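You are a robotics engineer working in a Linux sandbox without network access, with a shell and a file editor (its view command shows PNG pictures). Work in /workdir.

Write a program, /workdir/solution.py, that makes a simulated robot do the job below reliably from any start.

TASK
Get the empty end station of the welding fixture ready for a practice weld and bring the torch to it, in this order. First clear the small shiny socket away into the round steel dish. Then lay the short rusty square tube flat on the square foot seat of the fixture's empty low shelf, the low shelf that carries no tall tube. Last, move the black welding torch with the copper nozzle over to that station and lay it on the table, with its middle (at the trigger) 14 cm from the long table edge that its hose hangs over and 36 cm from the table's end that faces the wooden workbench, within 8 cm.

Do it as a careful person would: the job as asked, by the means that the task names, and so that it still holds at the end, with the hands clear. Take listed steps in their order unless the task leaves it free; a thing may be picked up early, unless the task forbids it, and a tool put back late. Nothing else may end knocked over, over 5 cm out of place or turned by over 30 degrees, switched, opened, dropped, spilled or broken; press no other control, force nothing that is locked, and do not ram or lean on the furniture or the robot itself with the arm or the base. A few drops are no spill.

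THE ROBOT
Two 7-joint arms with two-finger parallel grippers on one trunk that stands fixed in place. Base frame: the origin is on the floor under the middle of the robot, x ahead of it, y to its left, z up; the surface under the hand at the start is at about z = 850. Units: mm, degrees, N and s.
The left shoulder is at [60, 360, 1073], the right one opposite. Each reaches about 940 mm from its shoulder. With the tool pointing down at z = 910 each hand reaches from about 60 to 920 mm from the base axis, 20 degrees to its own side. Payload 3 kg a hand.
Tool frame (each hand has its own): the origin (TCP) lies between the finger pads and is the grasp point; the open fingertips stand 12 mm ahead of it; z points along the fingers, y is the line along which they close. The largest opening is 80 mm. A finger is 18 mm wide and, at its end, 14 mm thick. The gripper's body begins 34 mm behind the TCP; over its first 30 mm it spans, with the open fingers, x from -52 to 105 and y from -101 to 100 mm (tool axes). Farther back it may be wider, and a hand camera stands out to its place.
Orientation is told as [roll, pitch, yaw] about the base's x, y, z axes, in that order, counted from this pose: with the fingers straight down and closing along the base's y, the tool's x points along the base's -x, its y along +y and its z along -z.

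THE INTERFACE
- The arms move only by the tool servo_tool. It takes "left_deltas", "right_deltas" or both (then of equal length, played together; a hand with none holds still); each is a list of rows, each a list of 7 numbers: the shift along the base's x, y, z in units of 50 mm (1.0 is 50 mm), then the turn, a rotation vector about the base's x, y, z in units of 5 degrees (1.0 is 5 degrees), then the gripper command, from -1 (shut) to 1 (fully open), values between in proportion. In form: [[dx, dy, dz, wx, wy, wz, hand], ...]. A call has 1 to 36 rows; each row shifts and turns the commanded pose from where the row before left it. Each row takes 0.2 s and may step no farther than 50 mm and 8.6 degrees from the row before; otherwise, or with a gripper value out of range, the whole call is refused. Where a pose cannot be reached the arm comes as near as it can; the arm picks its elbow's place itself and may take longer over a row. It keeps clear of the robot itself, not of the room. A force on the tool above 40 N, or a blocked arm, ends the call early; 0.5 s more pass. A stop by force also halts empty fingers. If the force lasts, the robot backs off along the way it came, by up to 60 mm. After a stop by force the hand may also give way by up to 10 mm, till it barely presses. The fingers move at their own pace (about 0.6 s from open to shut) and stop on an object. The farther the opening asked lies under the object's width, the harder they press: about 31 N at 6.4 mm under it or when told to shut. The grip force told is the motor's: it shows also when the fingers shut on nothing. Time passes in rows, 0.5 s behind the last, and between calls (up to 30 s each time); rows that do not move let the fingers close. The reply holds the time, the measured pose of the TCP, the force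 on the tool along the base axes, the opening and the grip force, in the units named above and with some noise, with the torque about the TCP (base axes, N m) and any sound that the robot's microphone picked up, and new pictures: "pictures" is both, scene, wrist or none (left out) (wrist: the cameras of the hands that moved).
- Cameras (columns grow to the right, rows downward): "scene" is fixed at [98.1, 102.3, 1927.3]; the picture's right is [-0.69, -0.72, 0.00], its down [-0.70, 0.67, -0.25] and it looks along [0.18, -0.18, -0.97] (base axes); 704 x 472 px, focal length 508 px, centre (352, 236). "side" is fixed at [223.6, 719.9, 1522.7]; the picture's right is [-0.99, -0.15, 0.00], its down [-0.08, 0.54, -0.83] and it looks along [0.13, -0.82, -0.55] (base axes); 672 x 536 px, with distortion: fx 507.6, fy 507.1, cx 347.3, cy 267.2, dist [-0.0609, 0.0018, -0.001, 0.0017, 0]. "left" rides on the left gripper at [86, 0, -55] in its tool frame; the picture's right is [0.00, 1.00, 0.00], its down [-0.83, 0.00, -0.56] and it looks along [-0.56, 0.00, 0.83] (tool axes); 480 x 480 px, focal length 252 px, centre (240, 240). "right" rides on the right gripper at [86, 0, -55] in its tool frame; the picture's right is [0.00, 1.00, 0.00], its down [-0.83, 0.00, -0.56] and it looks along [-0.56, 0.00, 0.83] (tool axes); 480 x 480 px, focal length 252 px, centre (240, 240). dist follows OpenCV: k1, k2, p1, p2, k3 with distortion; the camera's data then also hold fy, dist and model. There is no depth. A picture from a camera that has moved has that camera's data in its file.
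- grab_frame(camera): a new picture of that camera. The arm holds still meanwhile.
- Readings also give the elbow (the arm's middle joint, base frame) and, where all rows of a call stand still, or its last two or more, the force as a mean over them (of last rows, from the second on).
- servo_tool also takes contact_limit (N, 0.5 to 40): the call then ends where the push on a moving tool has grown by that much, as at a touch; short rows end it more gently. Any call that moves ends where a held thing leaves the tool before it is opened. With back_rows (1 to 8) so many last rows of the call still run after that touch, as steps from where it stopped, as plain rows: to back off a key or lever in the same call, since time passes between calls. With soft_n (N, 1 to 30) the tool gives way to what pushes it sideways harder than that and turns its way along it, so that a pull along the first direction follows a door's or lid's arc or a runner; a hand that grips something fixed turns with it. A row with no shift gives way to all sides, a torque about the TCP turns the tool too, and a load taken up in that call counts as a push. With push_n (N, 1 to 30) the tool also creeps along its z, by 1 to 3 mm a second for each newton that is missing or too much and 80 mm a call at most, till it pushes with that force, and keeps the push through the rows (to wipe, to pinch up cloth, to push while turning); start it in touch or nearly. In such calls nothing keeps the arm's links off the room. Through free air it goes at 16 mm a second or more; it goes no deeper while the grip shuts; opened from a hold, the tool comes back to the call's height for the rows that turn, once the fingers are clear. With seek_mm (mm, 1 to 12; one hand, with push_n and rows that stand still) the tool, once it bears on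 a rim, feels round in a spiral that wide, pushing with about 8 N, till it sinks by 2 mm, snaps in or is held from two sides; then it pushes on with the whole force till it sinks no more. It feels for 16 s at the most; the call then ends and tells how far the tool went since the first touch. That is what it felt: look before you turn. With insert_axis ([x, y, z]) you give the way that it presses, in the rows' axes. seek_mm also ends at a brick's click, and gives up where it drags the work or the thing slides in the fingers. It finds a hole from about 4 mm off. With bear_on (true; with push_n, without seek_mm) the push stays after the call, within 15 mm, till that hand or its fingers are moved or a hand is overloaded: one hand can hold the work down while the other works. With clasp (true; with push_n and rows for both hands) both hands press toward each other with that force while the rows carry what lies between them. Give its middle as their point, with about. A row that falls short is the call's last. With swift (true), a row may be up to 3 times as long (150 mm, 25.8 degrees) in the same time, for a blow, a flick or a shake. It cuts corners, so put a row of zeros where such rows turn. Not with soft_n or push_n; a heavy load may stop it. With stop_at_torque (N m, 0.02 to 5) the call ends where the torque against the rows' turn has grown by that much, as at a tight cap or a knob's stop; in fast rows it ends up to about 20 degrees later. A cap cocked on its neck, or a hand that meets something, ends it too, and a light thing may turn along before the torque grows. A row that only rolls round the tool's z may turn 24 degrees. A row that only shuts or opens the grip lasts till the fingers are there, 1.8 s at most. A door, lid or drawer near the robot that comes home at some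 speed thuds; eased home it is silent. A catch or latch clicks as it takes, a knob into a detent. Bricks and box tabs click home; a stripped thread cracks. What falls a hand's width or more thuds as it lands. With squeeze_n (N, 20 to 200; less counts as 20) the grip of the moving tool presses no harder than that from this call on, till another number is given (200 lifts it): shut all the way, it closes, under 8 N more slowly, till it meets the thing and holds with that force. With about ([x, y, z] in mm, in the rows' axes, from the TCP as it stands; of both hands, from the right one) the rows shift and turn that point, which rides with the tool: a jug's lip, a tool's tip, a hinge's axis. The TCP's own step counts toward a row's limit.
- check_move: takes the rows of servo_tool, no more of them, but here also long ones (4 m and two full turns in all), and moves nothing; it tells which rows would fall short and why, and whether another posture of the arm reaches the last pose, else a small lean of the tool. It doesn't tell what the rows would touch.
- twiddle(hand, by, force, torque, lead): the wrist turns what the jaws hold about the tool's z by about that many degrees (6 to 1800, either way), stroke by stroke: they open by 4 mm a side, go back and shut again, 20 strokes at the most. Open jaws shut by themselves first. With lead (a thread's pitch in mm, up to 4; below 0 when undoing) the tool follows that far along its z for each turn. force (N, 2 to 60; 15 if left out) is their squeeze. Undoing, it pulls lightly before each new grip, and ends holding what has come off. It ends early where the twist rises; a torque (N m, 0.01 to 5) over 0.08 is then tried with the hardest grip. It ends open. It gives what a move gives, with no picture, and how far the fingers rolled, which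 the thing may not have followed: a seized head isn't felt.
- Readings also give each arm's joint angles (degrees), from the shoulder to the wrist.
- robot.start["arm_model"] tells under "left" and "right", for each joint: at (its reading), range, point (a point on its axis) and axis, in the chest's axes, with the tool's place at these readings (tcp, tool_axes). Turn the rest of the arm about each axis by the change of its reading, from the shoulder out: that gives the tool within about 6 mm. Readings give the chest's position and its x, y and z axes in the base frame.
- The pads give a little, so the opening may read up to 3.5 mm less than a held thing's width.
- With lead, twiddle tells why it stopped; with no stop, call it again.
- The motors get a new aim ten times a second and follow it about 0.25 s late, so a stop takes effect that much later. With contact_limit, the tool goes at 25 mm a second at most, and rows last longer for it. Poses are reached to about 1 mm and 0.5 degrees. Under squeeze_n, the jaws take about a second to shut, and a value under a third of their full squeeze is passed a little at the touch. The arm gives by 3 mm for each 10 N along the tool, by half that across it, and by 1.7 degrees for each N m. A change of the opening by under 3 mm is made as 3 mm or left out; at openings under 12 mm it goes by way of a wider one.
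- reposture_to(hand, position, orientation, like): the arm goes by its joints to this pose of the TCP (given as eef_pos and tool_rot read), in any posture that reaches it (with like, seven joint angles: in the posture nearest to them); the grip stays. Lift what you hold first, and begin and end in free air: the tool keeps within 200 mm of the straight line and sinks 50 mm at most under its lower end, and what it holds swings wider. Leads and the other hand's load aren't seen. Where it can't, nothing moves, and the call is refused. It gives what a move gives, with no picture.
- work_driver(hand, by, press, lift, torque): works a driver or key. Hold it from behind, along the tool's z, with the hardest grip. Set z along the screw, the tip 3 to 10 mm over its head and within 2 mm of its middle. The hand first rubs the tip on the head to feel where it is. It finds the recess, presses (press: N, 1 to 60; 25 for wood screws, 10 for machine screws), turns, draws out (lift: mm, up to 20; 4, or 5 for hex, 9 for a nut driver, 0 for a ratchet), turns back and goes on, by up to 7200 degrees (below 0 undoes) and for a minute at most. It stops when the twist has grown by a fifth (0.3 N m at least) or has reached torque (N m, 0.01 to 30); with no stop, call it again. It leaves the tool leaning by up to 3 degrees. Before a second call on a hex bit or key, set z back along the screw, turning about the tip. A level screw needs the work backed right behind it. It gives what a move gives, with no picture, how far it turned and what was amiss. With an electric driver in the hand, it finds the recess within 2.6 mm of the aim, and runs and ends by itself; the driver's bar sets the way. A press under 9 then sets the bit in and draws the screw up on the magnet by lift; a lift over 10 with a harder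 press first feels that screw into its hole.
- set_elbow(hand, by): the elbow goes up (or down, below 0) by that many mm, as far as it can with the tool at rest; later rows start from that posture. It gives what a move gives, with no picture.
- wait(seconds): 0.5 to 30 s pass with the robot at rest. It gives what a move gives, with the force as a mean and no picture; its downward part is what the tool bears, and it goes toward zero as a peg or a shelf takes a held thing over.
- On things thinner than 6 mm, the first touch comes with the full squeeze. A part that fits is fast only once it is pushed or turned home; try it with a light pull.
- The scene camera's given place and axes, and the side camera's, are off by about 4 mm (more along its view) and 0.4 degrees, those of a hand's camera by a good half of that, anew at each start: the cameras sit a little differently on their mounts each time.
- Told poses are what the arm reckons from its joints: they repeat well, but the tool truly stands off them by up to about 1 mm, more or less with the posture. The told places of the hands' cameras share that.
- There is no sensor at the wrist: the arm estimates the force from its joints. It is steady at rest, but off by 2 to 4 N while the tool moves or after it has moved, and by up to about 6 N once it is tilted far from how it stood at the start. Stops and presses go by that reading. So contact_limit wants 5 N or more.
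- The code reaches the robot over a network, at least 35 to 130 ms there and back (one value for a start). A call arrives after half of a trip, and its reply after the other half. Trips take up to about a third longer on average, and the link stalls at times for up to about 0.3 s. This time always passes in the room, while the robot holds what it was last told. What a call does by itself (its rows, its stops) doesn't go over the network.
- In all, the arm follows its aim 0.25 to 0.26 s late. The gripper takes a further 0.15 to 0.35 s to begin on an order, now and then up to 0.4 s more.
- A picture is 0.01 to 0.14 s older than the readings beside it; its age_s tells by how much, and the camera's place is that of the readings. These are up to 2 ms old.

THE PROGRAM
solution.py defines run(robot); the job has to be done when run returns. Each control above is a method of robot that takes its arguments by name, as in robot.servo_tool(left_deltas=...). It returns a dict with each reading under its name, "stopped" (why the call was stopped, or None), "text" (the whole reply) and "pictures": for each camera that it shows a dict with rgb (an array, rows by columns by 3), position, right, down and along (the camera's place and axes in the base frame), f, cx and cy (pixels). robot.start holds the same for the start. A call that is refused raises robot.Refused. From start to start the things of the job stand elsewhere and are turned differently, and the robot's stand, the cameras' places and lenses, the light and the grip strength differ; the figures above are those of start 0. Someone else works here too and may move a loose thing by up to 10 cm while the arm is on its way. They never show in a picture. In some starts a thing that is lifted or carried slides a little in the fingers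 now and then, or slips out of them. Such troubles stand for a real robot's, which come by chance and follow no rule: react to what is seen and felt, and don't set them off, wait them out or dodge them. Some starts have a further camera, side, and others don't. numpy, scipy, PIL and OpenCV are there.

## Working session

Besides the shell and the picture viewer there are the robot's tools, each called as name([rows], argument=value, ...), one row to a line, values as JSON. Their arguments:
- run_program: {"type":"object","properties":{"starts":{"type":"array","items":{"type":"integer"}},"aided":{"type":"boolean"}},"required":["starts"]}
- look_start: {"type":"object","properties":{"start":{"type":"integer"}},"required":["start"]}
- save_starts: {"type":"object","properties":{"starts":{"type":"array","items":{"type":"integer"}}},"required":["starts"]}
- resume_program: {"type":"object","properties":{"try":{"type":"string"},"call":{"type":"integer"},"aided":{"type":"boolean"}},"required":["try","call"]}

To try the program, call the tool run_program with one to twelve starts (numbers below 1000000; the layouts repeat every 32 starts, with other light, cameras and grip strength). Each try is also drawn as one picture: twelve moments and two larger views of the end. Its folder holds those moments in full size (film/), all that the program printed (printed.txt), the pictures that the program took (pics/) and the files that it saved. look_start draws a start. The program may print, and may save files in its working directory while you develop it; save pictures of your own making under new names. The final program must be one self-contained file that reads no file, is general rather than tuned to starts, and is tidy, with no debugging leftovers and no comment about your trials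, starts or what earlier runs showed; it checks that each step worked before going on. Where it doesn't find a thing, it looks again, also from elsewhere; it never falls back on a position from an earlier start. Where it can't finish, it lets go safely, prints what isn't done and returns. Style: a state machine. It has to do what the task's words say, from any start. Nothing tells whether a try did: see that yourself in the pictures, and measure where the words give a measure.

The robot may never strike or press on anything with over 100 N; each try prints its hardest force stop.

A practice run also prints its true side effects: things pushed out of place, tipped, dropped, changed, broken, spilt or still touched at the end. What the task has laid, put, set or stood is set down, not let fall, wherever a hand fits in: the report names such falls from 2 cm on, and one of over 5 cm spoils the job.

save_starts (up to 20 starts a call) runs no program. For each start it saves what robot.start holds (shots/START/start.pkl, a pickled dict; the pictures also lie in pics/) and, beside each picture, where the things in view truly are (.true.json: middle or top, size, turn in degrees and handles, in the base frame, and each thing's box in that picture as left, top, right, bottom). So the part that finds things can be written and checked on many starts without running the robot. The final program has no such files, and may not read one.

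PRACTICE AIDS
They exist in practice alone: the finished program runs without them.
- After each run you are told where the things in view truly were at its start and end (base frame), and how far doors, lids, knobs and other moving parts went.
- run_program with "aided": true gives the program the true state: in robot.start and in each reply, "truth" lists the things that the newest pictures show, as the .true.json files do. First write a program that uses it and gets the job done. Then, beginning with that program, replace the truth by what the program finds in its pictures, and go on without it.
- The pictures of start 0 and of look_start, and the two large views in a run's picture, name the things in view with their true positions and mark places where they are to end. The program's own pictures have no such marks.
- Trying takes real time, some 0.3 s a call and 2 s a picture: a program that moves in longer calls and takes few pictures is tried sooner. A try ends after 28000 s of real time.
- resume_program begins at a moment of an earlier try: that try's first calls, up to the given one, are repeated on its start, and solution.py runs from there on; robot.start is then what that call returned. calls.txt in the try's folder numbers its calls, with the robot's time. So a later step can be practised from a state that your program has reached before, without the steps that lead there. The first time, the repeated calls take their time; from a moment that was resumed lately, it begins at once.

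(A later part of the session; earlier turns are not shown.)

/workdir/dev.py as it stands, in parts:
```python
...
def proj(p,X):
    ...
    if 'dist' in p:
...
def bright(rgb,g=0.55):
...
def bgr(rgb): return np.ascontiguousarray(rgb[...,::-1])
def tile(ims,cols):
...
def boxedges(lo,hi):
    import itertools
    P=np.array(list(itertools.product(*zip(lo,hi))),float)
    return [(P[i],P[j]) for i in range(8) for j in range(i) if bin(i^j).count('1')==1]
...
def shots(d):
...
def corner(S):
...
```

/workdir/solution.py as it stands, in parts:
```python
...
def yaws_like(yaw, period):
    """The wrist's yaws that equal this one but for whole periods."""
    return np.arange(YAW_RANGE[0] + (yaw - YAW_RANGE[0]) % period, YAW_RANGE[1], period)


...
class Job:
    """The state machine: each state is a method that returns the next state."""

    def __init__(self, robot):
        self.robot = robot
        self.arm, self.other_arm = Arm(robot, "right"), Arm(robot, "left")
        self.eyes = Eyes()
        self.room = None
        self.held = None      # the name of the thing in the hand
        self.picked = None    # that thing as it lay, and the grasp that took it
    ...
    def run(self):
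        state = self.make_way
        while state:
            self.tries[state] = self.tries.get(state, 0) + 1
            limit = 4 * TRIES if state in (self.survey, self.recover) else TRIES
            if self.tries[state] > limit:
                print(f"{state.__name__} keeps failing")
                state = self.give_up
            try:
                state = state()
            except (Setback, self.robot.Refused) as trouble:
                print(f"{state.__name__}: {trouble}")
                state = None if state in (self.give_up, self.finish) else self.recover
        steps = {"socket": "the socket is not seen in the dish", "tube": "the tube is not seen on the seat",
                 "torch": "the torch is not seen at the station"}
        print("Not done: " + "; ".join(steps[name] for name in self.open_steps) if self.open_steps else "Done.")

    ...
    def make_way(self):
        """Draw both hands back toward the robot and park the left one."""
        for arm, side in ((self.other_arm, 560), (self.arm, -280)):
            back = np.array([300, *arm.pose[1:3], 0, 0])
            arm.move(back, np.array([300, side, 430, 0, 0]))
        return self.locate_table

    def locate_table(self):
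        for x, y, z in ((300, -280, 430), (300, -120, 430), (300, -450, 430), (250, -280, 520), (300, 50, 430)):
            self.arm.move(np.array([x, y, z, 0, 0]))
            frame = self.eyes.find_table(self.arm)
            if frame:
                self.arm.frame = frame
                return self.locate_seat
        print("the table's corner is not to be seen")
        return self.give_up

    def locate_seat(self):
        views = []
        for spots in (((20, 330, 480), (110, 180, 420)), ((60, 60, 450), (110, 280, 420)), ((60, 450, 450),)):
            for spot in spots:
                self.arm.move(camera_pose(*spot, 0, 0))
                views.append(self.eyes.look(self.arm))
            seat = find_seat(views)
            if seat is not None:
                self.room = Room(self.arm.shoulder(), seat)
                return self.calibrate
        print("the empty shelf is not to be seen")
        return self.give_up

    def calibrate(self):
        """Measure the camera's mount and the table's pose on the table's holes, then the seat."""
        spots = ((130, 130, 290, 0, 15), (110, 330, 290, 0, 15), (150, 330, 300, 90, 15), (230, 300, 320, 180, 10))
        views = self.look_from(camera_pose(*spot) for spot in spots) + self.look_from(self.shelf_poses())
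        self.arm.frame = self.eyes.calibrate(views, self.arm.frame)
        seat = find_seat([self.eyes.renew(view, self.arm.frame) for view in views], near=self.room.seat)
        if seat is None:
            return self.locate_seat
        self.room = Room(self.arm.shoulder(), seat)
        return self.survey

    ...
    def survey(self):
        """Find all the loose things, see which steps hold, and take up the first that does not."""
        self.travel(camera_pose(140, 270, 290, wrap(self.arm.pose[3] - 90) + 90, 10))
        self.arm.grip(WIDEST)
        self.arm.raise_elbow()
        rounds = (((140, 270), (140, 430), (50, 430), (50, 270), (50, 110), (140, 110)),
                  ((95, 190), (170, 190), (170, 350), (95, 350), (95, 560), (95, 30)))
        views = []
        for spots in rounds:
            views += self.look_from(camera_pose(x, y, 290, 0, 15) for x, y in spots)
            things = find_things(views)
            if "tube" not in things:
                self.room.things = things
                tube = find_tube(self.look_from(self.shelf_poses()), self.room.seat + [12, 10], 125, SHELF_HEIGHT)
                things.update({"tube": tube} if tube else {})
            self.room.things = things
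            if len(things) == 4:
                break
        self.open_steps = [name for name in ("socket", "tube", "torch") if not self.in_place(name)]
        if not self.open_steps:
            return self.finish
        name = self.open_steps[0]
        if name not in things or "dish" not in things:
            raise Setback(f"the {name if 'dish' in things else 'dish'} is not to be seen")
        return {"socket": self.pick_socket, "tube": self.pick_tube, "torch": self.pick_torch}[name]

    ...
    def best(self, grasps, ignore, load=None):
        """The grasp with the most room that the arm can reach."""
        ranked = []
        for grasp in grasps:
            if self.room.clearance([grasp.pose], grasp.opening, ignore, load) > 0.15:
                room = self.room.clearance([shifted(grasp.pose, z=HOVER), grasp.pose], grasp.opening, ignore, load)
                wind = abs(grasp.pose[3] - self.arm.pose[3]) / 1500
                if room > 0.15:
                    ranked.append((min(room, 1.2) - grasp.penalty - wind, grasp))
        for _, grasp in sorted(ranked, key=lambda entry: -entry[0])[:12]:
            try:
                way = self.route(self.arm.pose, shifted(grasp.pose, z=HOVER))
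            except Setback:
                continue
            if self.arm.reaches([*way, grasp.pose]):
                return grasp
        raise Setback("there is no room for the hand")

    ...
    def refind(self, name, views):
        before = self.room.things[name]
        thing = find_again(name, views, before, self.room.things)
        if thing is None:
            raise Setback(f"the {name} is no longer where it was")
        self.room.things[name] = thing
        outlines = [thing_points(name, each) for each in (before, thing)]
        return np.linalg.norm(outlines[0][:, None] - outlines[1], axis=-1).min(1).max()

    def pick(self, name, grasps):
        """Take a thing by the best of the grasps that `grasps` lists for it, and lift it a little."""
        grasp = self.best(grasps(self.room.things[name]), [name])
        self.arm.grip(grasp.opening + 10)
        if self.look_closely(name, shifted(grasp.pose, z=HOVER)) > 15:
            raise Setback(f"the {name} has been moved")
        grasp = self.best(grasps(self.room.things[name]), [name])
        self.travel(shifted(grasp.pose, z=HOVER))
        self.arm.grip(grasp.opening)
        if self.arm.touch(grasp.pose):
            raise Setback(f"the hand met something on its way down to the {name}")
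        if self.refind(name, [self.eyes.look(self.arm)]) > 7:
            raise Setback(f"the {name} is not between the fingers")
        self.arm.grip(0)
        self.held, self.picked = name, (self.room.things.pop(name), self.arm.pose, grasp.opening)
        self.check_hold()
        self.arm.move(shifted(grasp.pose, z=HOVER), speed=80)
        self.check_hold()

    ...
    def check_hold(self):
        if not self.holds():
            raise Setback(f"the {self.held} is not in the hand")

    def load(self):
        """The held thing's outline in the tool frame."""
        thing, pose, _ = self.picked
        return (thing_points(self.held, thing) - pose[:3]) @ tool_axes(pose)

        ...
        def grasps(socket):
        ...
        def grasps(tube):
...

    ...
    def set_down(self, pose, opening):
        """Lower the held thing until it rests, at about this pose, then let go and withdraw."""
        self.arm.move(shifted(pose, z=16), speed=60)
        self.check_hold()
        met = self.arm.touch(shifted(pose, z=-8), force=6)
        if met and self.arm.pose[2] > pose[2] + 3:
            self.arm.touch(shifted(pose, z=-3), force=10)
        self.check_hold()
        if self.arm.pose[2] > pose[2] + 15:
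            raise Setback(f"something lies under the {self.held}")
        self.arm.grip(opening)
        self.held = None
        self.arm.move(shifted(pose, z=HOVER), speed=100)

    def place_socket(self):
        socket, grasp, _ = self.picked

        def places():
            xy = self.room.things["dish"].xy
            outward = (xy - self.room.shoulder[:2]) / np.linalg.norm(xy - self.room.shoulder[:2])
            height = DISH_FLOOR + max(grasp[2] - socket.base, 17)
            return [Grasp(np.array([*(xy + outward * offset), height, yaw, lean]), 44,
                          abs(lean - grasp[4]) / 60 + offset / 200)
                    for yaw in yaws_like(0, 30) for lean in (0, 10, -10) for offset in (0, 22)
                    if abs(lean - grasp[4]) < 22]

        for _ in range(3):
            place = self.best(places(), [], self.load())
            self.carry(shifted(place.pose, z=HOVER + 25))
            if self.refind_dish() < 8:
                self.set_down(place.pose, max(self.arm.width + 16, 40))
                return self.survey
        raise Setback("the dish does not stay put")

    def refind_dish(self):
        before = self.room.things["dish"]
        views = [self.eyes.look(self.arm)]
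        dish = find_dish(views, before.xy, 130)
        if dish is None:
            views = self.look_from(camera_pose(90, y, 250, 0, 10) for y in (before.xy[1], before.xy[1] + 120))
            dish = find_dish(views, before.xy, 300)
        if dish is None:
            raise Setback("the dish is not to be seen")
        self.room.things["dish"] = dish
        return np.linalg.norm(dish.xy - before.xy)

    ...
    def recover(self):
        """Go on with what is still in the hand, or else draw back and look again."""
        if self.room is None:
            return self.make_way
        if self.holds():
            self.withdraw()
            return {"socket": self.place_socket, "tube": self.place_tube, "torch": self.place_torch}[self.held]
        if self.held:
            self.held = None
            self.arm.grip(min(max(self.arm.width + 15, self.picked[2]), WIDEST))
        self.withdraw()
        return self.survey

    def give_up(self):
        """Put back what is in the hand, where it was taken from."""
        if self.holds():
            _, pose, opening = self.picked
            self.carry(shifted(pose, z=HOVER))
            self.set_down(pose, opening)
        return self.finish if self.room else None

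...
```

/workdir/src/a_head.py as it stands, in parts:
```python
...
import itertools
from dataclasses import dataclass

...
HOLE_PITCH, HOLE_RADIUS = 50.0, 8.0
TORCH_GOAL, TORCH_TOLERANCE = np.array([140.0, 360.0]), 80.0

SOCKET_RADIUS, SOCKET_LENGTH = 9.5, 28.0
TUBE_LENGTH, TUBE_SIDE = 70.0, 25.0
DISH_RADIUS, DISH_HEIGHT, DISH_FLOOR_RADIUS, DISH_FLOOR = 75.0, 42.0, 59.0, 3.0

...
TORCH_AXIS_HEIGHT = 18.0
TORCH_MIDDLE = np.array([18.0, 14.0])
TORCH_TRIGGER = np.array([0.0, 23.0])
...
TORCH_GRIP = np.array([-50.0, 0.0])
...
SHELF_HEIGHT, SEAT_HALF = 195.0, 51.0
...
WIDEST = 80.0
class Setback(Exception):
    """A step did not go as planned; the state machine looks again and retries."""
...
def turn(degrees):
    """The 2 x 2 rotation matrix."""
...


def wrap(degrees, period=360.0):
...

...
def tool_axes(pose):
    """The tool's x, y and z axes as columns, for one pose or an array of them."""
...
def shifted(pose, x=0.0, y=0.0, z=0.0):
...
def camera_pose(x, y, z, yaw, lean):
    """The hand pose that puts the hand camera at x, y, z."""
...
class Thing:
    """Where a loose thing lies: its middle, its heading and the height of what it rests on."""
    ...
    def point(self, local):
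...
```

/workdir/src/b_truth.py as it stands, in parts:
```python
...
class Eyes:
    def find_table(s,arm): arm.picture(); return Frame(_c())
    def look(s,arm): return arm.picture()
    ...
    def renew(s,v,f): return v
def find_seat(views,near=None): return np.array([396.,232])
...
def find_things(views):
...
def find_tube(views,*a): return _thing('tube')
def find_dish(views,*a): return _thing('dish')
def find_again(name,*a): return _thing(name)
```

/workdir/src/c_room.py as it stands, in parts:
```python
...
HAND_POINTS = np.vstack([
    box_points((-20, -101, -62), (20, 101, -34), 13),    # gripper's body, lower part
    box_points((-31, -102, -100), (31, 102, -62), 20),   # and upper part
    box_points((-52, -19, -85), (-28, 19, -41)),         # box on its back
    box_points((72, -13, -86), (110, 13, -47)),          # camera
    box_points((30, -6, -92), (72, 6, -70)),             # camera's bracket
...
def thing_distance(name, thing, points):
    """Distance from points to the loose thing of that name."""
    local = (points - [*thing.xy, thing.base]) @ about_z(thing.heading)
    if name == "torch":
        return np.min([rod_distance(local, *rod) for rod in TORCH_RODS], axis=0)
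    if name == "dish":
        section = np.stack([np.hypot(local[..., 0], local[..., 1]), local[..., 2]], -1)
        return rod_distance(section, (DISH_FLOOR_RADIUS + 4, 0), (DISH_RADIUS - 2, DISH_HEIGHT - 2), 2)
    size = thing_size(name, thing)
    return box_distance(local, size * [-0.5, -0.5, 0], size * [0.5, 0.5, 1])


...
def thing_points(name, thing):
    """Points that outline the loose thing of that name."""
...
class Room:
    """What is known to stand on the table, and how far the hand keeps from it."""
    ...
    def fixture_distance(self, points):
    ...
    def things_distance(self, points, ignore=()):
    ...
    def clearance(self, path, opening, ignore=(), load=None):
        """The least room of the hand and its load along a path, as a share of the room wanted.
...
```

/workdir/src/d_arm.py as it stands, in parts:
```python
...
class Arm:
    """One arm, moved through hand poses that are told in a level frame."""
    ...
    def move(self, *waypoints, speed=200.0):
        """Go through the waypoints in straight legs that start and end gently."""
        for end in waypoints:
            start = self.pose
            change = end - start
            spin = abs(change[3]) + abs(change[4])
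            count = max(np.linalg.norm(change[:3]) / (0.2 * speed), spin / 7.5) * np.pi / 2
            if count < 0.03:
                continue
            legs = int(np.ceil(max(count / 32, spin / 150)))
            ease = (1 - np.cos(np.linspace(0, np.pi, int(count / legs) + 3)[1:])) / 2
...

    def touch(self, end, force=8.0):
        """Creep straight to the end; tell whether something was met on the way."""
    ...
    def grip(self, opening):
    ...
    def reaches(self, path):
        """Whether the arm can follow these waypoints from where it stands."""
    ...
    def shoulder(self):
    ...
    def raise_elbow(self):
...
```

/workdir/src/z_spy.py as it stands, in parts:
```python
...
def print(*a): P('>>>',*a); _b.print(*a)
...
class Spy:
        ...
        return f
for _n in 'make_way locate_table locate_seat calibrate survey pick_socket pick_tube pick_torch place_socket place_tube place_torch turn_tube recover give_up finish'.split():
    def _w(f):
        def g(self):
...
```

View /workdir/v/a.png

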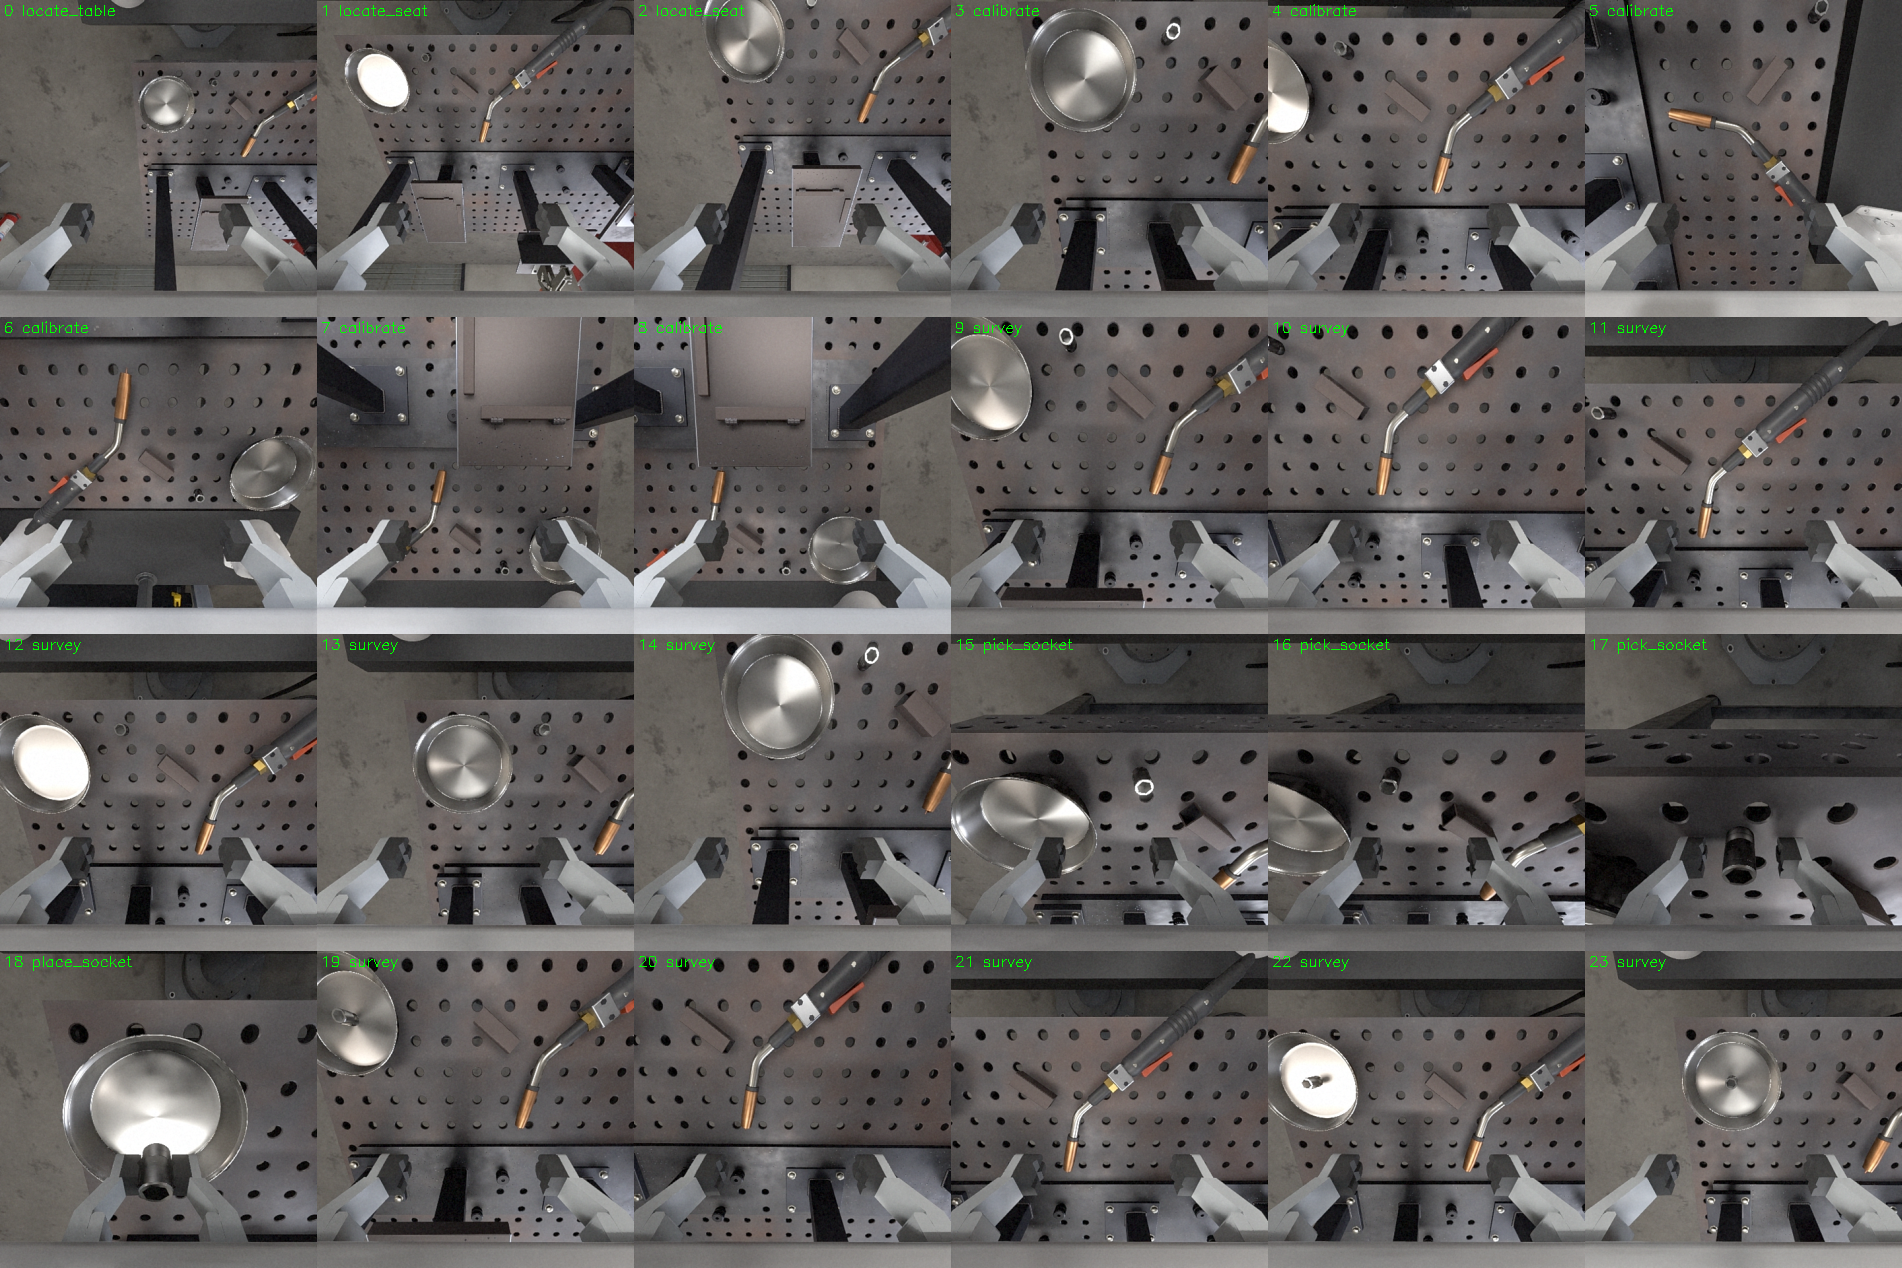

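View /workdir/start0/pics/000_side.png

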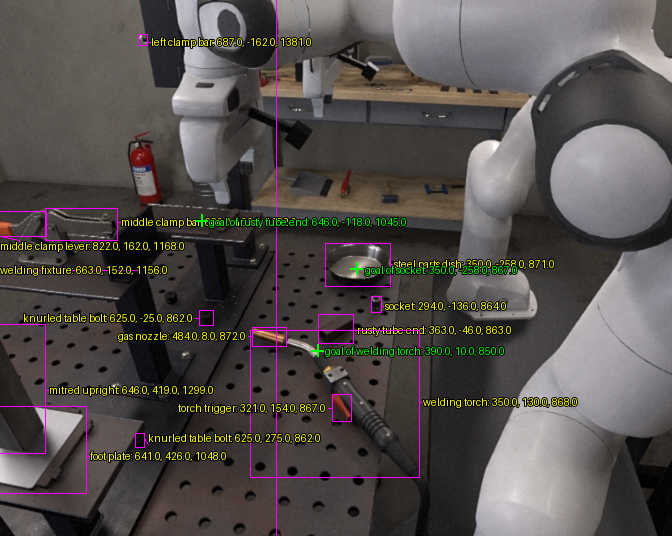

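```bash
cd /workdir && python - <<'EOF'
import re
p='src/a_head.py'; s=open(p).read()
s=s.replace("import itertools\n","import heapq\nimport itertools\n")
s=s.replace("75.0, 42.0, 59.0, 3.0","75.0, 42.0, 62.0, 14.0")
s=s.replace("TORCH_MIDDLE = np.array([18.0, 14.0])","TORCH_MIDDLE = np.array([24.0, 19.0])")
s=s.replace("TORCH_GOAL, TORCH_TOLERANCE = np.array([140.0, 360.0]), 80.0","TORCH_GOAL, TORCH_TOLERANCE = np.array([140.0, 360.0]), 80.0\nHOSE_HEADING = -52.0    # the way in which its hose lets the torch lie at the station")
open(p,'w').write(s)

p='src/c_room.py'; s=open(p).read()
s=s.replace("(DISH_FLOOR_RADIUS + 4, 0)","(DISH_FLOOR_RADIUS + 2, DISH_FLOOR - 4)")
open(p,'w').write(s)

p='src/d_arm.py'; s=open(p).read()
s=s.replace("""            count = max(np.linalg.norm(change[:3]) / (0.2 * speed), spin / 7.5) * np.pi / 2
            if count < 0.03:
                continue
""","""            if np.linalg.norm(change[:3]) < 2 and spin < 1:
                continue
            count = max(np.linalg.norm(change[:3]) / (0.2 * speed), spin / 7.5) * np.pi / 2
""")
open(p,'w').write(s)
EOF
cat > src/e_job.py <<'EOF'

# ---------------------------------------------------------------- choosing how to hold

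HOVER = 42.0
YAW_RANGE = (-100.0, 255.0)
SEAT_LEAN = 27.0
TUBE_GRIP_HEIGHT = 19.0


@dataclass
class Grasp:
    """A hand pose for taking or setting down, entered from above or along the fingers."""
    pose: np.ndarray
    opening: float
    penalty: float = 0.0
    slanted: bool = False

    def raised(self, height=HOVER):
        back = -tool_axes(self.pose)[:, 2] if self.slanted else np.array([0.0, 0.0, 1.0])
        return shifted(self.pose, *(back * height / back[2]))


def yaws_like(yaw, period):
    """The wrist's yaws that equal this one but for whole periods."""
    return np.arange(YAW_RANGE[0] + (yaw - YAW_RANGE[0]) % period, YAW_RANGE[1], period)


def socket_grasps(socket):
    if socket.lying:
        ways = [(yaw + skew, 14, 46, abs(skew) / 60) for yaw in yaws_like(socket.heading, 180) for skew in (0, 18, -18)]
        ways += [(yaw, 14, 54, 0.3) for yaw in yaws_like(socket.heading + 90, 180)]
    else:
        ways = [(yaw, 19, 46, 0) for yaw in yaws_like(0, 15)]
    leans = (0, 10, -10, 20, -20, -26, 30, 38, 46)
    return [Grasp(np.array([*socket.xy, socket.base + max(z, 14 + min(abs(lean), 20) / 6), yaw, lean]),
                  opening - narrow, penalty + abs(lean) / 80 + (lean < 0) * 0.1 + narrow / 50, abs(lean) > 15)
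            for (yaw, z, opening, penalty), lean, narrow in itertools.product(ways, leans, (0, 12))]


def tube_grasps(tube):
    """Best of all with the hand leaning along the tube, as it must lean under the clamp head."""
    leans = {SEAT_LEAN: 0, SEAT_LEAN + 9: 0.2, SEAT_LEAN + 18: 0.35, -SEAT_LEAN: 0.45, 0: 0.6, 14: 0.65, -14: 0.7}
    return [Grasp(np.array([*tube.point((along, 0)), tube.base + TUBE_GRIP_HEIGHT, yaw + skew, lean]), opening,
                  leans[lean] + (52 - opening) / 50 + abs(skew) / 60 + abs(along) / 60, slanted)
            for yaw, skew, along, lean, opening, slanted in itertools.product(
                yaws_like(tube.heading, 180), (0, 20, -20), (0, 14, -14), leans, (52, 40), (False, True))]


def torch_grasps(torch):
    """By the handle, behind the trigger."""
    return [Grasp(np.array([*torch.point(TORCH_GRIP), TORCH_AXIS_HEIGHT - 1, yaw, lean]), 60,
                  abs(yaw - 110) / 500 + abs(lean) / 40)
            for yaw in yaws_like(torch.heading, 180) for lean in (0, 12, -12)]


def ranked(grasps, room, yaw, ignore=(), load=None):
    """Yield the grasps that fit, those with much room, little penalty and little turning first."""
    roomy, tight = 1.2, 0.15
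    costs = [grasp.penalty + abs(grasp.pose[3] - yaw) / 1500 for grasp in grasps]
    queue = sorted((cost - roomy, index, False) for index, cost in enumerate(costs))
    while queue:
        _, index, measured = heapq.heappop(queue)
        grasp = grasps[index]
        if measured:
            yield grasp
        elif room.clearance([grasp.pose], grasp.opening, ignore, load) > tight:
            share = room.clearance([grasp.raised(), grasp.pose], grasp.opening, ignore, load)
            if share > tight:
                heapq.heappush(queue, (costs[index] - min(share, roomy), index, True))


# ---------------------------------------------------------------- the job

TRIES = 6
GRIP_WIDTHS = {"socket": (13, 32), "tube": (20, 29), "torch": (26, 40)}


class Job:
    """The state machine: each state is a method that returns the next state."""

    def __init__(self, robot):
        self.robot = robot
        self.arm, self.other_arm = Arm(robot, "right"), Arm(robot, "left")
        self.eyes = Eyes()
        self.room = None
        self.held = None      # the name of the thing in the hand
        self.picked = None    # that thing as it lay, and the grasp that took it
        self.tries = {}
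        self.open_steps = ["socket", "tube", "torch"]

    def run(self):
        state = self.make_way
        while state:
            self.tries[state] = self.tries.get(state, 0) + 1
            limit = 4 * TRIES if state in (self.survey, self.recover) else TRIES
            if self.tries[state] > limit:
                print(f"{state.__name__} keeps failing")
                state = self.give_up
            try:
                state = state()
            except (Setback, self.robot.Refused) as trouble:
                print(f"{state.__name__}: {trouble}")
                state = None if state in (self.give_up, self.finish) else self.recover
        steps = {"socket": "the socket is not seen in the dish", "tube": "the tube is not seen on the seat",
                 "torch": "the torch is not seen at the station"}
        print("Not done: " + "; ".join(steps[name] for name in self.open_steps) if self.open_steps else "Done.")

    # ------------------------------------------------------------ finding the way about

    def make_way(self):
        """Draw both hands back toward the robot and park the left one."""
        for arm, side in ((self.other_arm, 560), (self.arm, -280)):
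            back = np.array([300, *arm.pose[1:3], 0, 0])
            arm.move(back, np.array([300, side, 430, 0, 0]))
        return self.locate_table

    def locate_table(self):
        for x, y, z in ((300, -280, 430), (300, -120, 430), (300, -450, 430), (250, -280, 520), (300, 50, 430)):
            self.arm.move(np.array([x, y, z, 0, 0]))
            frame = self.eyes.find_table(self.arm)
            if frame:
                self.arm.frame = frame
                return self.locate_seat
        print("the table's corner is not to be seen")
        return self.give_up

    def locate_seat(self):
        views = []
        for spots in (((20, 330, 480), (110, 180, 420)), ((60, 60, 450), (110, 280, 420)), ((60, 450, 450),)):
            for spot in spots:
                self.arm.move(camera_pose(*spot, 0, 0))
                views.append(self.eyes.look(self.arm))
            seat = find_seat(views)
            if seat is not None:
                self.room = Room(self.arm.shoulder(), seat)
                return self.calibrate
        print("the empty shelf is not to be seen")
        return self.give_up

    def calibrate(self):
        """Measure the camera's mount and the table's pose on the table's holes, then the seat."""
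        spots = ((130, 130, 290, 0, 15), (110, 330, 290, 0, 15), (150, 330, 300, 90, 15), (230, 300, 320, 180, 10))
        views = self.look_from(camera_pose(*spot) for spot in spots) + self.look_from(self.shelf_poses())
        self.arm.frame = self.eyes.calibrate(views, self.arm.frame)
        seat = find_seat([self.eyes.renew(view, self.arm.frame) for view in views], near=self.room.seat)
        if seat is None:
            return self.locate_seat
        self.room = Room(self.arm.shoulder(), seat)
        return self.survey

    def shelf_poses(self):
        x, y = self.room.seat
        return [camera_pose(x - 100, y + side, SHELF_HEIGHT + 175, 180, 28) for side in (50, -30)]

    def travel(self, end, speed=200.0):
        self.arm.move(*self.route(self.arm.pose, end), speed=speed)

    def route(self, start, end):
        if not self.held:
            return self.room.route(start, end, self.arm.opening)
        return self.room.route(start, end, self.arm.width, self.load())

    def look_from(self, poses):
        views = []
        for pose in poses:
            self.travel(pose)
            views.append(self.eyes.look(self.arm))
        return views

    def survey(self):
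        """Find all the loose things, see which steps hold, and take up the first that does not."""
        self.travel(camera_pose(140, 270, 290, wrap(self.arm.pose[3] - 90) + 90, 10))
        self.arm.grip(WIDEST)
        self.arm.raise_elbow()
        rounds = (((140, 270), (140, 430), (50, 430), (50, 270), (50, 110), (140, 110)),
                  ((95, 190), (170, 190), (170, 350), (95, 350), (95, 560), (95, 30)))
        views = []
        for spots in rounds:
            views += self.look_from(camera_pose(x, y, 290, 0, 11) for x, y in spots)
            things = find_things(views)
            if "tube" not in things:
                self.room.things = things
                tube = find_tube(self.look_from(self.shelf_poses()), self.room.seat + [12, 10], 125, SHELF_HEIGHT)
                things.update({"tube": tube} if tube else {})
            self.room.things = things
            if len(things) == 4:
                break
        self.open_steps = [name for name in ("socket", "tube", "torch") if not self.in_place(name)]
        if not self.open_steps:
            return self.finish
        name = self.open_steps[0]
        if name not in things or "dish" not in things:
            raise Setback(f"the {name if 'dish' in things else 'dish'} is not to be seen")
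        return {"socket": self.pick_socket, "tube": self.pick_tube, "torch": self.pick_torch}[name]

    def in_place(self, name):
        thing, dish = self.room.things.get(name), self.room.things.get("dish")
        if thing is None:
            return False
        if name == "socket":
            return dish is not None and np.linalg.norm(thing.xy - dish.xy) < DISH_FLOOR_RADIUS
        if name == "tube":
            corners = thing_points("tube", thing)[:, :2] - self.room.seat
            return thing.base == SHELF_HEIGHT and np.abs(corners).max() < SEAT_HALF
        return np.linalg.norm(thing.point(TORCH_MIDDLE) - TORCH_GOAL) < TORCH_TOLERANCE / 2

    # ------------------------------------------------------------ taking hold

    def best(self, grasps, ignore=()):
        """The best of these grasps that the arm can reach."""
        load = self.load() if self.held else None
        for grasp in itertools.islice(ranked(grasps, self.room, self.arm.pose[3], ignore, load), 25):
            try:
                way = self.route(self.arm.pose, grasp.raised())
            except Setback:
                continue
            if self.arm.reaches([*way, grasp.pose]):
                return grasp
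        raise Setback("there is no room for the hand")

    def look_closely(self, name, grasp):
        """Look at a thing from both sides of the way in; tell how far it is from where it was."""
        across = tool_axes(grasp.pose)[:2, 1]
        poses = []
        for side in (-1, 1):
            for reach, rise in ((35, 45), (30, 20), (15, 5), (0, 0)):
                pose = shifted(grasp.raised(HOVER + rise), *(side * reach * across))
                if not reach or self.room.clearance([grasp.raised(), pose], self.arm.opening) > 0.8:
                    poses.append(pose)
                    break
        return self.refind(name, self.look_from(poses))

    def refind(self, name, views):
        before = self.room.things[name]
        thing = find_again(name, views, before, self.room.things)
        if thing is None:
            raise Setback(f"the {name} is no longer where it was")
        self.room.things[name] = thing
        outlines = [thing_points(name, each) for each in (before, thing)]
        return np.linalg.norm(outlines[0][:, None] - outlines[1], axis=-1).min(1).max()

    def pick(self, name, grasps):
        """Take a thing by the best of the grasps that `grasps` lists for it, and lift it a little."""
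        grasp = self.best(grasps(self.room.things[name]), [name])
        self.arm.grip(grasp.opening + 10)
        if self.look_closely(name, grasp) > 15:
            raise Setback(f"the {name} has been moved")
        grasp = self.best(grasps(self.room.things[name]), [name])
        self.travel(grasp.raised())
        self.arm.grip(grasp.opening)
        if self.arm.touch(grasp.pose):
            raise Setback(f"the hand met something on its way down to the {name}")
        if self.refind(name, [self.eyes.look(self.arm)]) > 7:
            raise Setback(f"the {name} is not between the fingers")
        self.arm.grip(0)
        self.held, self.picked = name, (self.room.things.pop(name), grasp)
        self.check_hold()
        self.arm.move(grasp.raised(), speed=80)
        self.check_hold()

    def holds(self):
        return self.held is not None and GRIP_WIDTHS[self.held][0] < self.arm.width < GRIP_WIDTHS[self.held][1]

    def check_hold(self):
        if not self.holds():
            raise Setback(f"the {self.held} is not in the hand")

    def load(self):
        """The held thing's outline in the tool frame."""
        thing, grasp = self.picked
        if self.held == "tube":
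            thing = replace(thing, heading=grasp.pose[3])
        return (thing_points(self.held, thing) - grasp.pose[:3]) @ tool_axes(grasp.pose)

    def pick_socket(self):
        self.pick("socket", socket_grasps)
        return self.place_socket

    def pick_tube(self):
        self.pick("tube", tube_grasps)
        return self.place_tube

    def pick_torch(self):
        self.pick("torch", torch_grasps)
        return self.place_torch

    # ------------------------------------------------------------ setting down

    def carry(self, end, speed=150.0):
        self.travel(end, speed)
        self.check_hold()

    def set_down(self, place):
        """Lower the held thing until it rests, at about this place, then let go and withdraw."""
        self.arm.move(place.raised(16), speed=60)
        self.check_hold()
        if self.held != "torch":
            self.eyes.look(self.arm)
        met = self.arm.touch(place.raised(-8), force=6)
        if met and self.arm.pose[2] > place.pose[2] + 3:
            self.arm.touch(place.raised(-3), force=15 if self.held == "torch" else 10)
        self.check_hold()
        if self.arm.pose[2] > place.pose[2] + 15:
            raise Setback(f"something lies under the {self.held}")
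        self.arm.grip(place.opening)
        self.held = None
        self.arm.move(place.raised(), speed=100)

    def place_socket(self):
        socket, grasp = self.picked

        def places():
            xy = self.room.things["dish"].xy
            outward = (xy - self.room.shoulder[:2]) / np.linalg.norm(xy - self.room.shoulder[:2])
            height = DISH_FLOOR + max(grasp.pose[2] - socket.base, 15)
            return [Grasp(np.array([*(xy + outward * offset), height, yaw, lean]), max(self.arm.width + 20, 42),
                          abs(lean - grasp.pose[4]) / 40 + offset / 200)
                    for yaw in yaws_like(0, 30) for lean in {0, 10, -10, 20, 30, grasp.pose[4]} for offset in (0, 22)]

        for _ in range(3):
            place = self.best(places())
            self.carry(place.raised(HOVER + 25))
            if self.refind_dish() < 8:
                self.set_down(place)
                return self.survey
        raise Setback("the dish does not stay put")

    def refind_dish(self):
        before = self.room.things["dish"]
        views = [self.eyes.look(self.arm)]
        dish = find_dish(views, before.xy, 130)
        if dish is None:
            views = self.look_from(camera_pose(90, y, 250, 0, 10) for y in (before.xy[1], before.xy[1] + 120))
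            dish = find_dish(views, before.xy, 300)
        if dish is None:
            raise Setback("the dish is not to be seen")
        self.room.things["dish"] = dish
        return np.linalg.norm(dish.xy - before.xy)

    def place_tube(self):
        tube, grasp = self.picked
        height, lean = grasp.pose[2] - tube.base, grasp.pose[4]
        if abs(lean) < SEAT_LEAN:
            return self.shift_tube
        along = (grasp.pose[:2] - tube.xy) @ turn(grasp.pose[3])[:, 0]
        yaw = 180 if lean > 0 else 0
        xy = self.room.seat + turn(yaw) @ [along, 0]
        place = Grasp(np.array([*xy, SHELF_HEIGHT + height, yaw, lean]), 50)
        self.carry(place.raised(30))
        self.set_down(place)
        return self.survey

    def shift_tube(self):
        """Lay the tube on a free spot of the table, where a leaning hand can take it."""
        tube, grasp = self.picked
        places = []
        for x, y, yaw in itertools.product((70, 120, 170), range(100, 440, 40), (0, 90, 180)):
            room = max(self.room.clearance([[x, y, TUBE_GRIP_HEIGHT, each, SEAT_LEAN]], 52) for each in yaws_like(yaw, 180))
            pose = np.array([x, y, grasp.pose[2] - tube.base, yaw, grasp.pose[4]])
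            places.append(Grasp(pose, 50, 2 * max(1.2 - room, 0) + np.linalg.norm(pose[:2] - tube.xy) / 1000))
        place = self.best(places)
        self.carry(place.raised())
        self.set_down(place)
        return self.survey

    def place_torch(self):
        torch, grasp = self.picked
        places = []
        for skew, dx, dy in itertools.product((0, -6, 6, -12, 12), (0, -8, -16, -24, -32, 15), (0, -15, 15, 30)):
            goal = Thing(np.zeros(2), HOSE_HEADING + skew)
            goal.xy = TORCH_GOAL + [dx, dy] - goal.point(TORCH_MIDDLE)
            outline = thing_points("torch", goal)
            if min(self.room.fixture_distance(outline), self.room.things_distance(outline)) > 18:
                yaw = grasp.pose[3] + wrap(goal.heading - torch.heading)
                pose = np.array([*goal.point(TORCH_GRIP), grasp.pose[2], yaw, grasp.pose[4]])
                places.append(Grasp(pose, grasp.opening, np.hypot(dx, dy) / 60 + abs(skew) / 25))
        place = self.best(places)
        self.carry(place.raised(), speed=80)
        self.set_down(place)
        return self.survey

    # ------------------------------------------------------------ trouble and ending

    def withdraw(self):
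        """Back out from where the hand is, upward or along the fingers, as far as there is room."""
        pose = self.arm.pose
        for rise, slanted in itertools.product((HOVER, HOVER / 2), (False, True)):
            end = Grasp(pose, 0, slanted=slanted).raised(rise)
            rooms = [self.room.fixture_distance(HAND_POINTS @ tool_axes(each).T + each[:3]) for each in (pose, end)]
            if rooms[1] > min(15, rooms[0] - 1):
                return self.arm.move(end, speed=80)

    def recover(self):
        """Go on with what is still in the hand, or else draw back and look again."""
        if self.room is None:
            return self.make_way
        if self.holds():
            self.withdraw()
            return {"socket": self.place_socket, "tube": self.place_tube, "torch": self.place_torch}[self.held]
        if self.held:
            self.held = None
            self.arm.grip(min(max(self.arm.width + 15, self.picked[1].opening), WIDEST))
        self.withdraw()
        return self.survey

    def give_up(self):
        """Put back what is in the hand, where it was taken from."""
        if self.holds():
            self.carry(self.picked[1].raised())
            self.set_down(self.picked[1])
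        return self.finish if self.room else None

    def finish(self):
        self.travel(camera_pose(60, 270, 330, 0, 10))


def run(robot):
    Job(robot).run()
EOF
sed -i 's/from dataclasses import dataclass/from dataclasses import dataclass, replace/' src/a_head.py
sed -i 's/turn_tube/shift_tube/' src/z_spy.py
cat > build.sh <<'EOF'
#!/bin/bash
# build.sh truth|eyes|final
cd /workdir
case $1 in
 truth) cat src/a_head.py src/b_truth.py src/c_room.py src/d_arm.py src/e_job.py src/z_spy.py > solution.py;;
 eyes) cat src/a_head.py src/c_room.py src/b_eyes.py src/d_arm.py src/e_job.py src/z_spy.py > solution.py;;
 final) cat src/a_head.py src/c_room.py src/b_eyes.py src/d_arm.py src/e_job.py > solution.py;;
esac
EOF
chmod +x build.sh
cat > lib.py <<'EOF'
import os
_src=''.join(open(f'/workdir/src/{n}.py').read() for n in ('a_head','c_room','b_eyes' if os.path.exists('/workdir/src/b_eyes.py') else 'b_truth','d_arm','e_job'))
open('/tmp/_lib.py','w').write(_src)
exec(compile(_src,'/tmp/_lib.py','exec'))
EOF
cat > cover.py <<'EOF'
import sys,time
from lib import *
from dev import load
rng=np.random.default_rng(int(sys.argv[2]) if len(sys.argv)>2 else 0)
name=sys.argv[1]
res=[]
for n in range(32):
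    s,T,c=load(n); c=c+[0,0,850]
    sh=np.add(s['arm_model']['right']['point'][1],s['chest position'])-c
    for k in range(4):
        room=Room(sh,np.array([396.,232]))
        for nm,tn in {'socket':'socket','dish':'steel parts dish','tube':'rusty tube end','torch':'welding torch'}.items():
            t=T[tn]; p=np.array(t['centre'])-c
            room.things[nm]=Thing(p[:2]-turn(t['yaw']-125.6)@[36.8,28.2],t['yaw']-125.6) if nm=='torch' else Thing(p[:2],t['yaw'] if nm=='tube' else 0)
        th=room.things[name]
        if k:
            x0=th.xy.copy(); h0=th.heading
            for _ in range(100):
                a=rng.uniform(0,360); th.xy=x0+turn(a)@[rng.uniform(50,100),0]
                if name=='tube': th.heading=h0+rng.uniform(-20,20)
                P=thing_points(name,th)
                if th.xy.min()>12 and room.fixture_distance(P)>3 and room.things_distance(P,[name])>3 and np.linalg.norm(th.xy-room.things['dish'].xy)>80: break
        if name=='tube': room.things['socket']=Thing(room.things['dish'].xy,0,14)
        t0=time.time(); g=None
        home=camera_pose(140,110,290,0,11)
        for cand in itertools.islice(ranked({'socket':socket_grasps,'tube':tube_grasps}[name](th),room,0,[name]),25):
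            try: room.route(home,cand.raised(),cand.opening); g=cand; break
            except Setback: pass
        r=room.clearance([g.raised(),g.pose],g.opening,[name]) if g else -1
        res.append((k,r,g.pose[4] if g else 99))
        if r<0.55 or (name=='tube' and k==0 and g.pose[4]!=27): print(n,k,th.xy.round(),round(th.heading),'room %.2f'%r,g and (g.pose[3:].round(),g.opening,g.slanted),'%.1fs'%(time.time()-t0))
res=np.array(res)
for k in (0,1):
    m=(res[:,0]>0)==k; print(k,dict(zip(*[x.tolist() for x in np.unique(res[m,2],return_counts=True)])))
EOF
(python cover.py socket > /tmp/c1.txt 2>&1 & python cover.py tube > /tmp/c2.txt 2>&1; wait); cat /tmp/c1.txt; echo; cat /tmp/c2.txt
```

```text
0 2 [ 37. 156.] 0 room 0.46 (array([-45.,  10.]), 46, False) 0.8s
5 1 [280. 365.] 0 room 0.55 (array([-45.,   0.]), 34, False) 1.3s
16 2 [299.  68.] 0 room 0.38 (array([  0., -10.]), 46, False) 1.2s
19 0 [157. 359.] 0 room 0.54 (array([60.,  0.]), 46, False) 0.7s
24 0 [138. 369.] 0 room -1.00 None 0.7s
31 0 [242. 333.] 0 room -1.00 None 0.8s
31 2 [298. 312.] 0 room 0.34 (array([  0., -26.]), 46, True) 1.1s
0 {-20.0: 2, -10.0: 1, 0.0: 23, 10.0: 3, 20.0: 1, 99.0: 2}
1 {-26.0: 6, -20.0: 3, -10.0: 5, 0.0: 77, 10.0: 3, 20.0: 2}

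2 2 [138. 187.] -169 room 0.31 (array([31., 27.]), 40, False) 1.0s
6 3 [258. 320.] -100 room 0.33 (array([80., 27.]), 52, False) 1.2s
9 0 [175. 229.] -150 room 1.10 (array([30.,  0.]), 52, False) 0.2s
15 0 [173. 282.] -104 room 1.19 (array([76., 36.]), 52, True) 0.2s
15 1 [266. 257.] -94 room 0.16 (array([86., 27.]), 52, True) 2.0s
19 0 [131. 260.] -166 room 1.11 (array([14.,  0.]), 52, False) 0.3s
19 3 [220. 257.] -167 room 0.26 (array([193.,  27.]), 52, True) 0.8s
24 0 [ 23. 288.] -61 room 1.03 (array([119.,  45.]), 52, True) 0.3s
26 1 [158. 371.] -37 room 0.18 (array([-37.,  27.]), 52, False) 0.8s
0 {0.0: 2, 27.0: 28, 36.0: 1, 45.0: 1}
1 {-27.0: 2, 0.0: 6, 27.0: 84, 36.0: 4}
```

```bash
cd /workdir && cat > t_torch.py <<'EOF'
from dev import *
from lib import turn
S=shots('006_start0'); c=corner(S)
def local(s,z,x0,x1,y0,y1,res):
    t=s['truth']['welding torch']; h=t['yaw']-125.6; O=np.array(t['centre'][:2])-turn(h)@[36.8,28.2]
    xs=np.arange(x0,x1,res); ys=np.arange(y1,y0,-res)
    L=np.stack(np.broadcast_arrays(xs[None,:],ys[:,None]),-1)@turn(h).T+O
    X=np.concatenate([L,np.full(L.shape[:2]+(1,),850+z)],-1)
    uv,d=proj(s['pic'],X)
    im=bgr(bright(cv2.remap(s['pic']['rgb'],uv[...,0].astype('f'),uv[...,1].astype('f'),cv2.INTER_CUBIC),.7))
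    for x in range(x0//20*20,x1,20):
        cv2.putText(im,str(x),(int((x-x0)/res)-10,10),0,.35,(0,255,255),1)
        for y in range(y0//20*20,y1,20): cv2.circle(im,(int((x-x0)/res),int((y1-y)/res)),1,(0,255,255),-1)
    for y in range(y0//20*20,y1,20): cv2.putText(im,str(y),(0,int((y1-y)/res)+4),0,.35,(0,255,255),1)
    return im
cv2.imwrite('v/a.png',tile([local(S[i],20,-160,260,-40,90,.3) for i in (10,11)],1))
EOF
python t_torch.py
```

```text
(no output)
```

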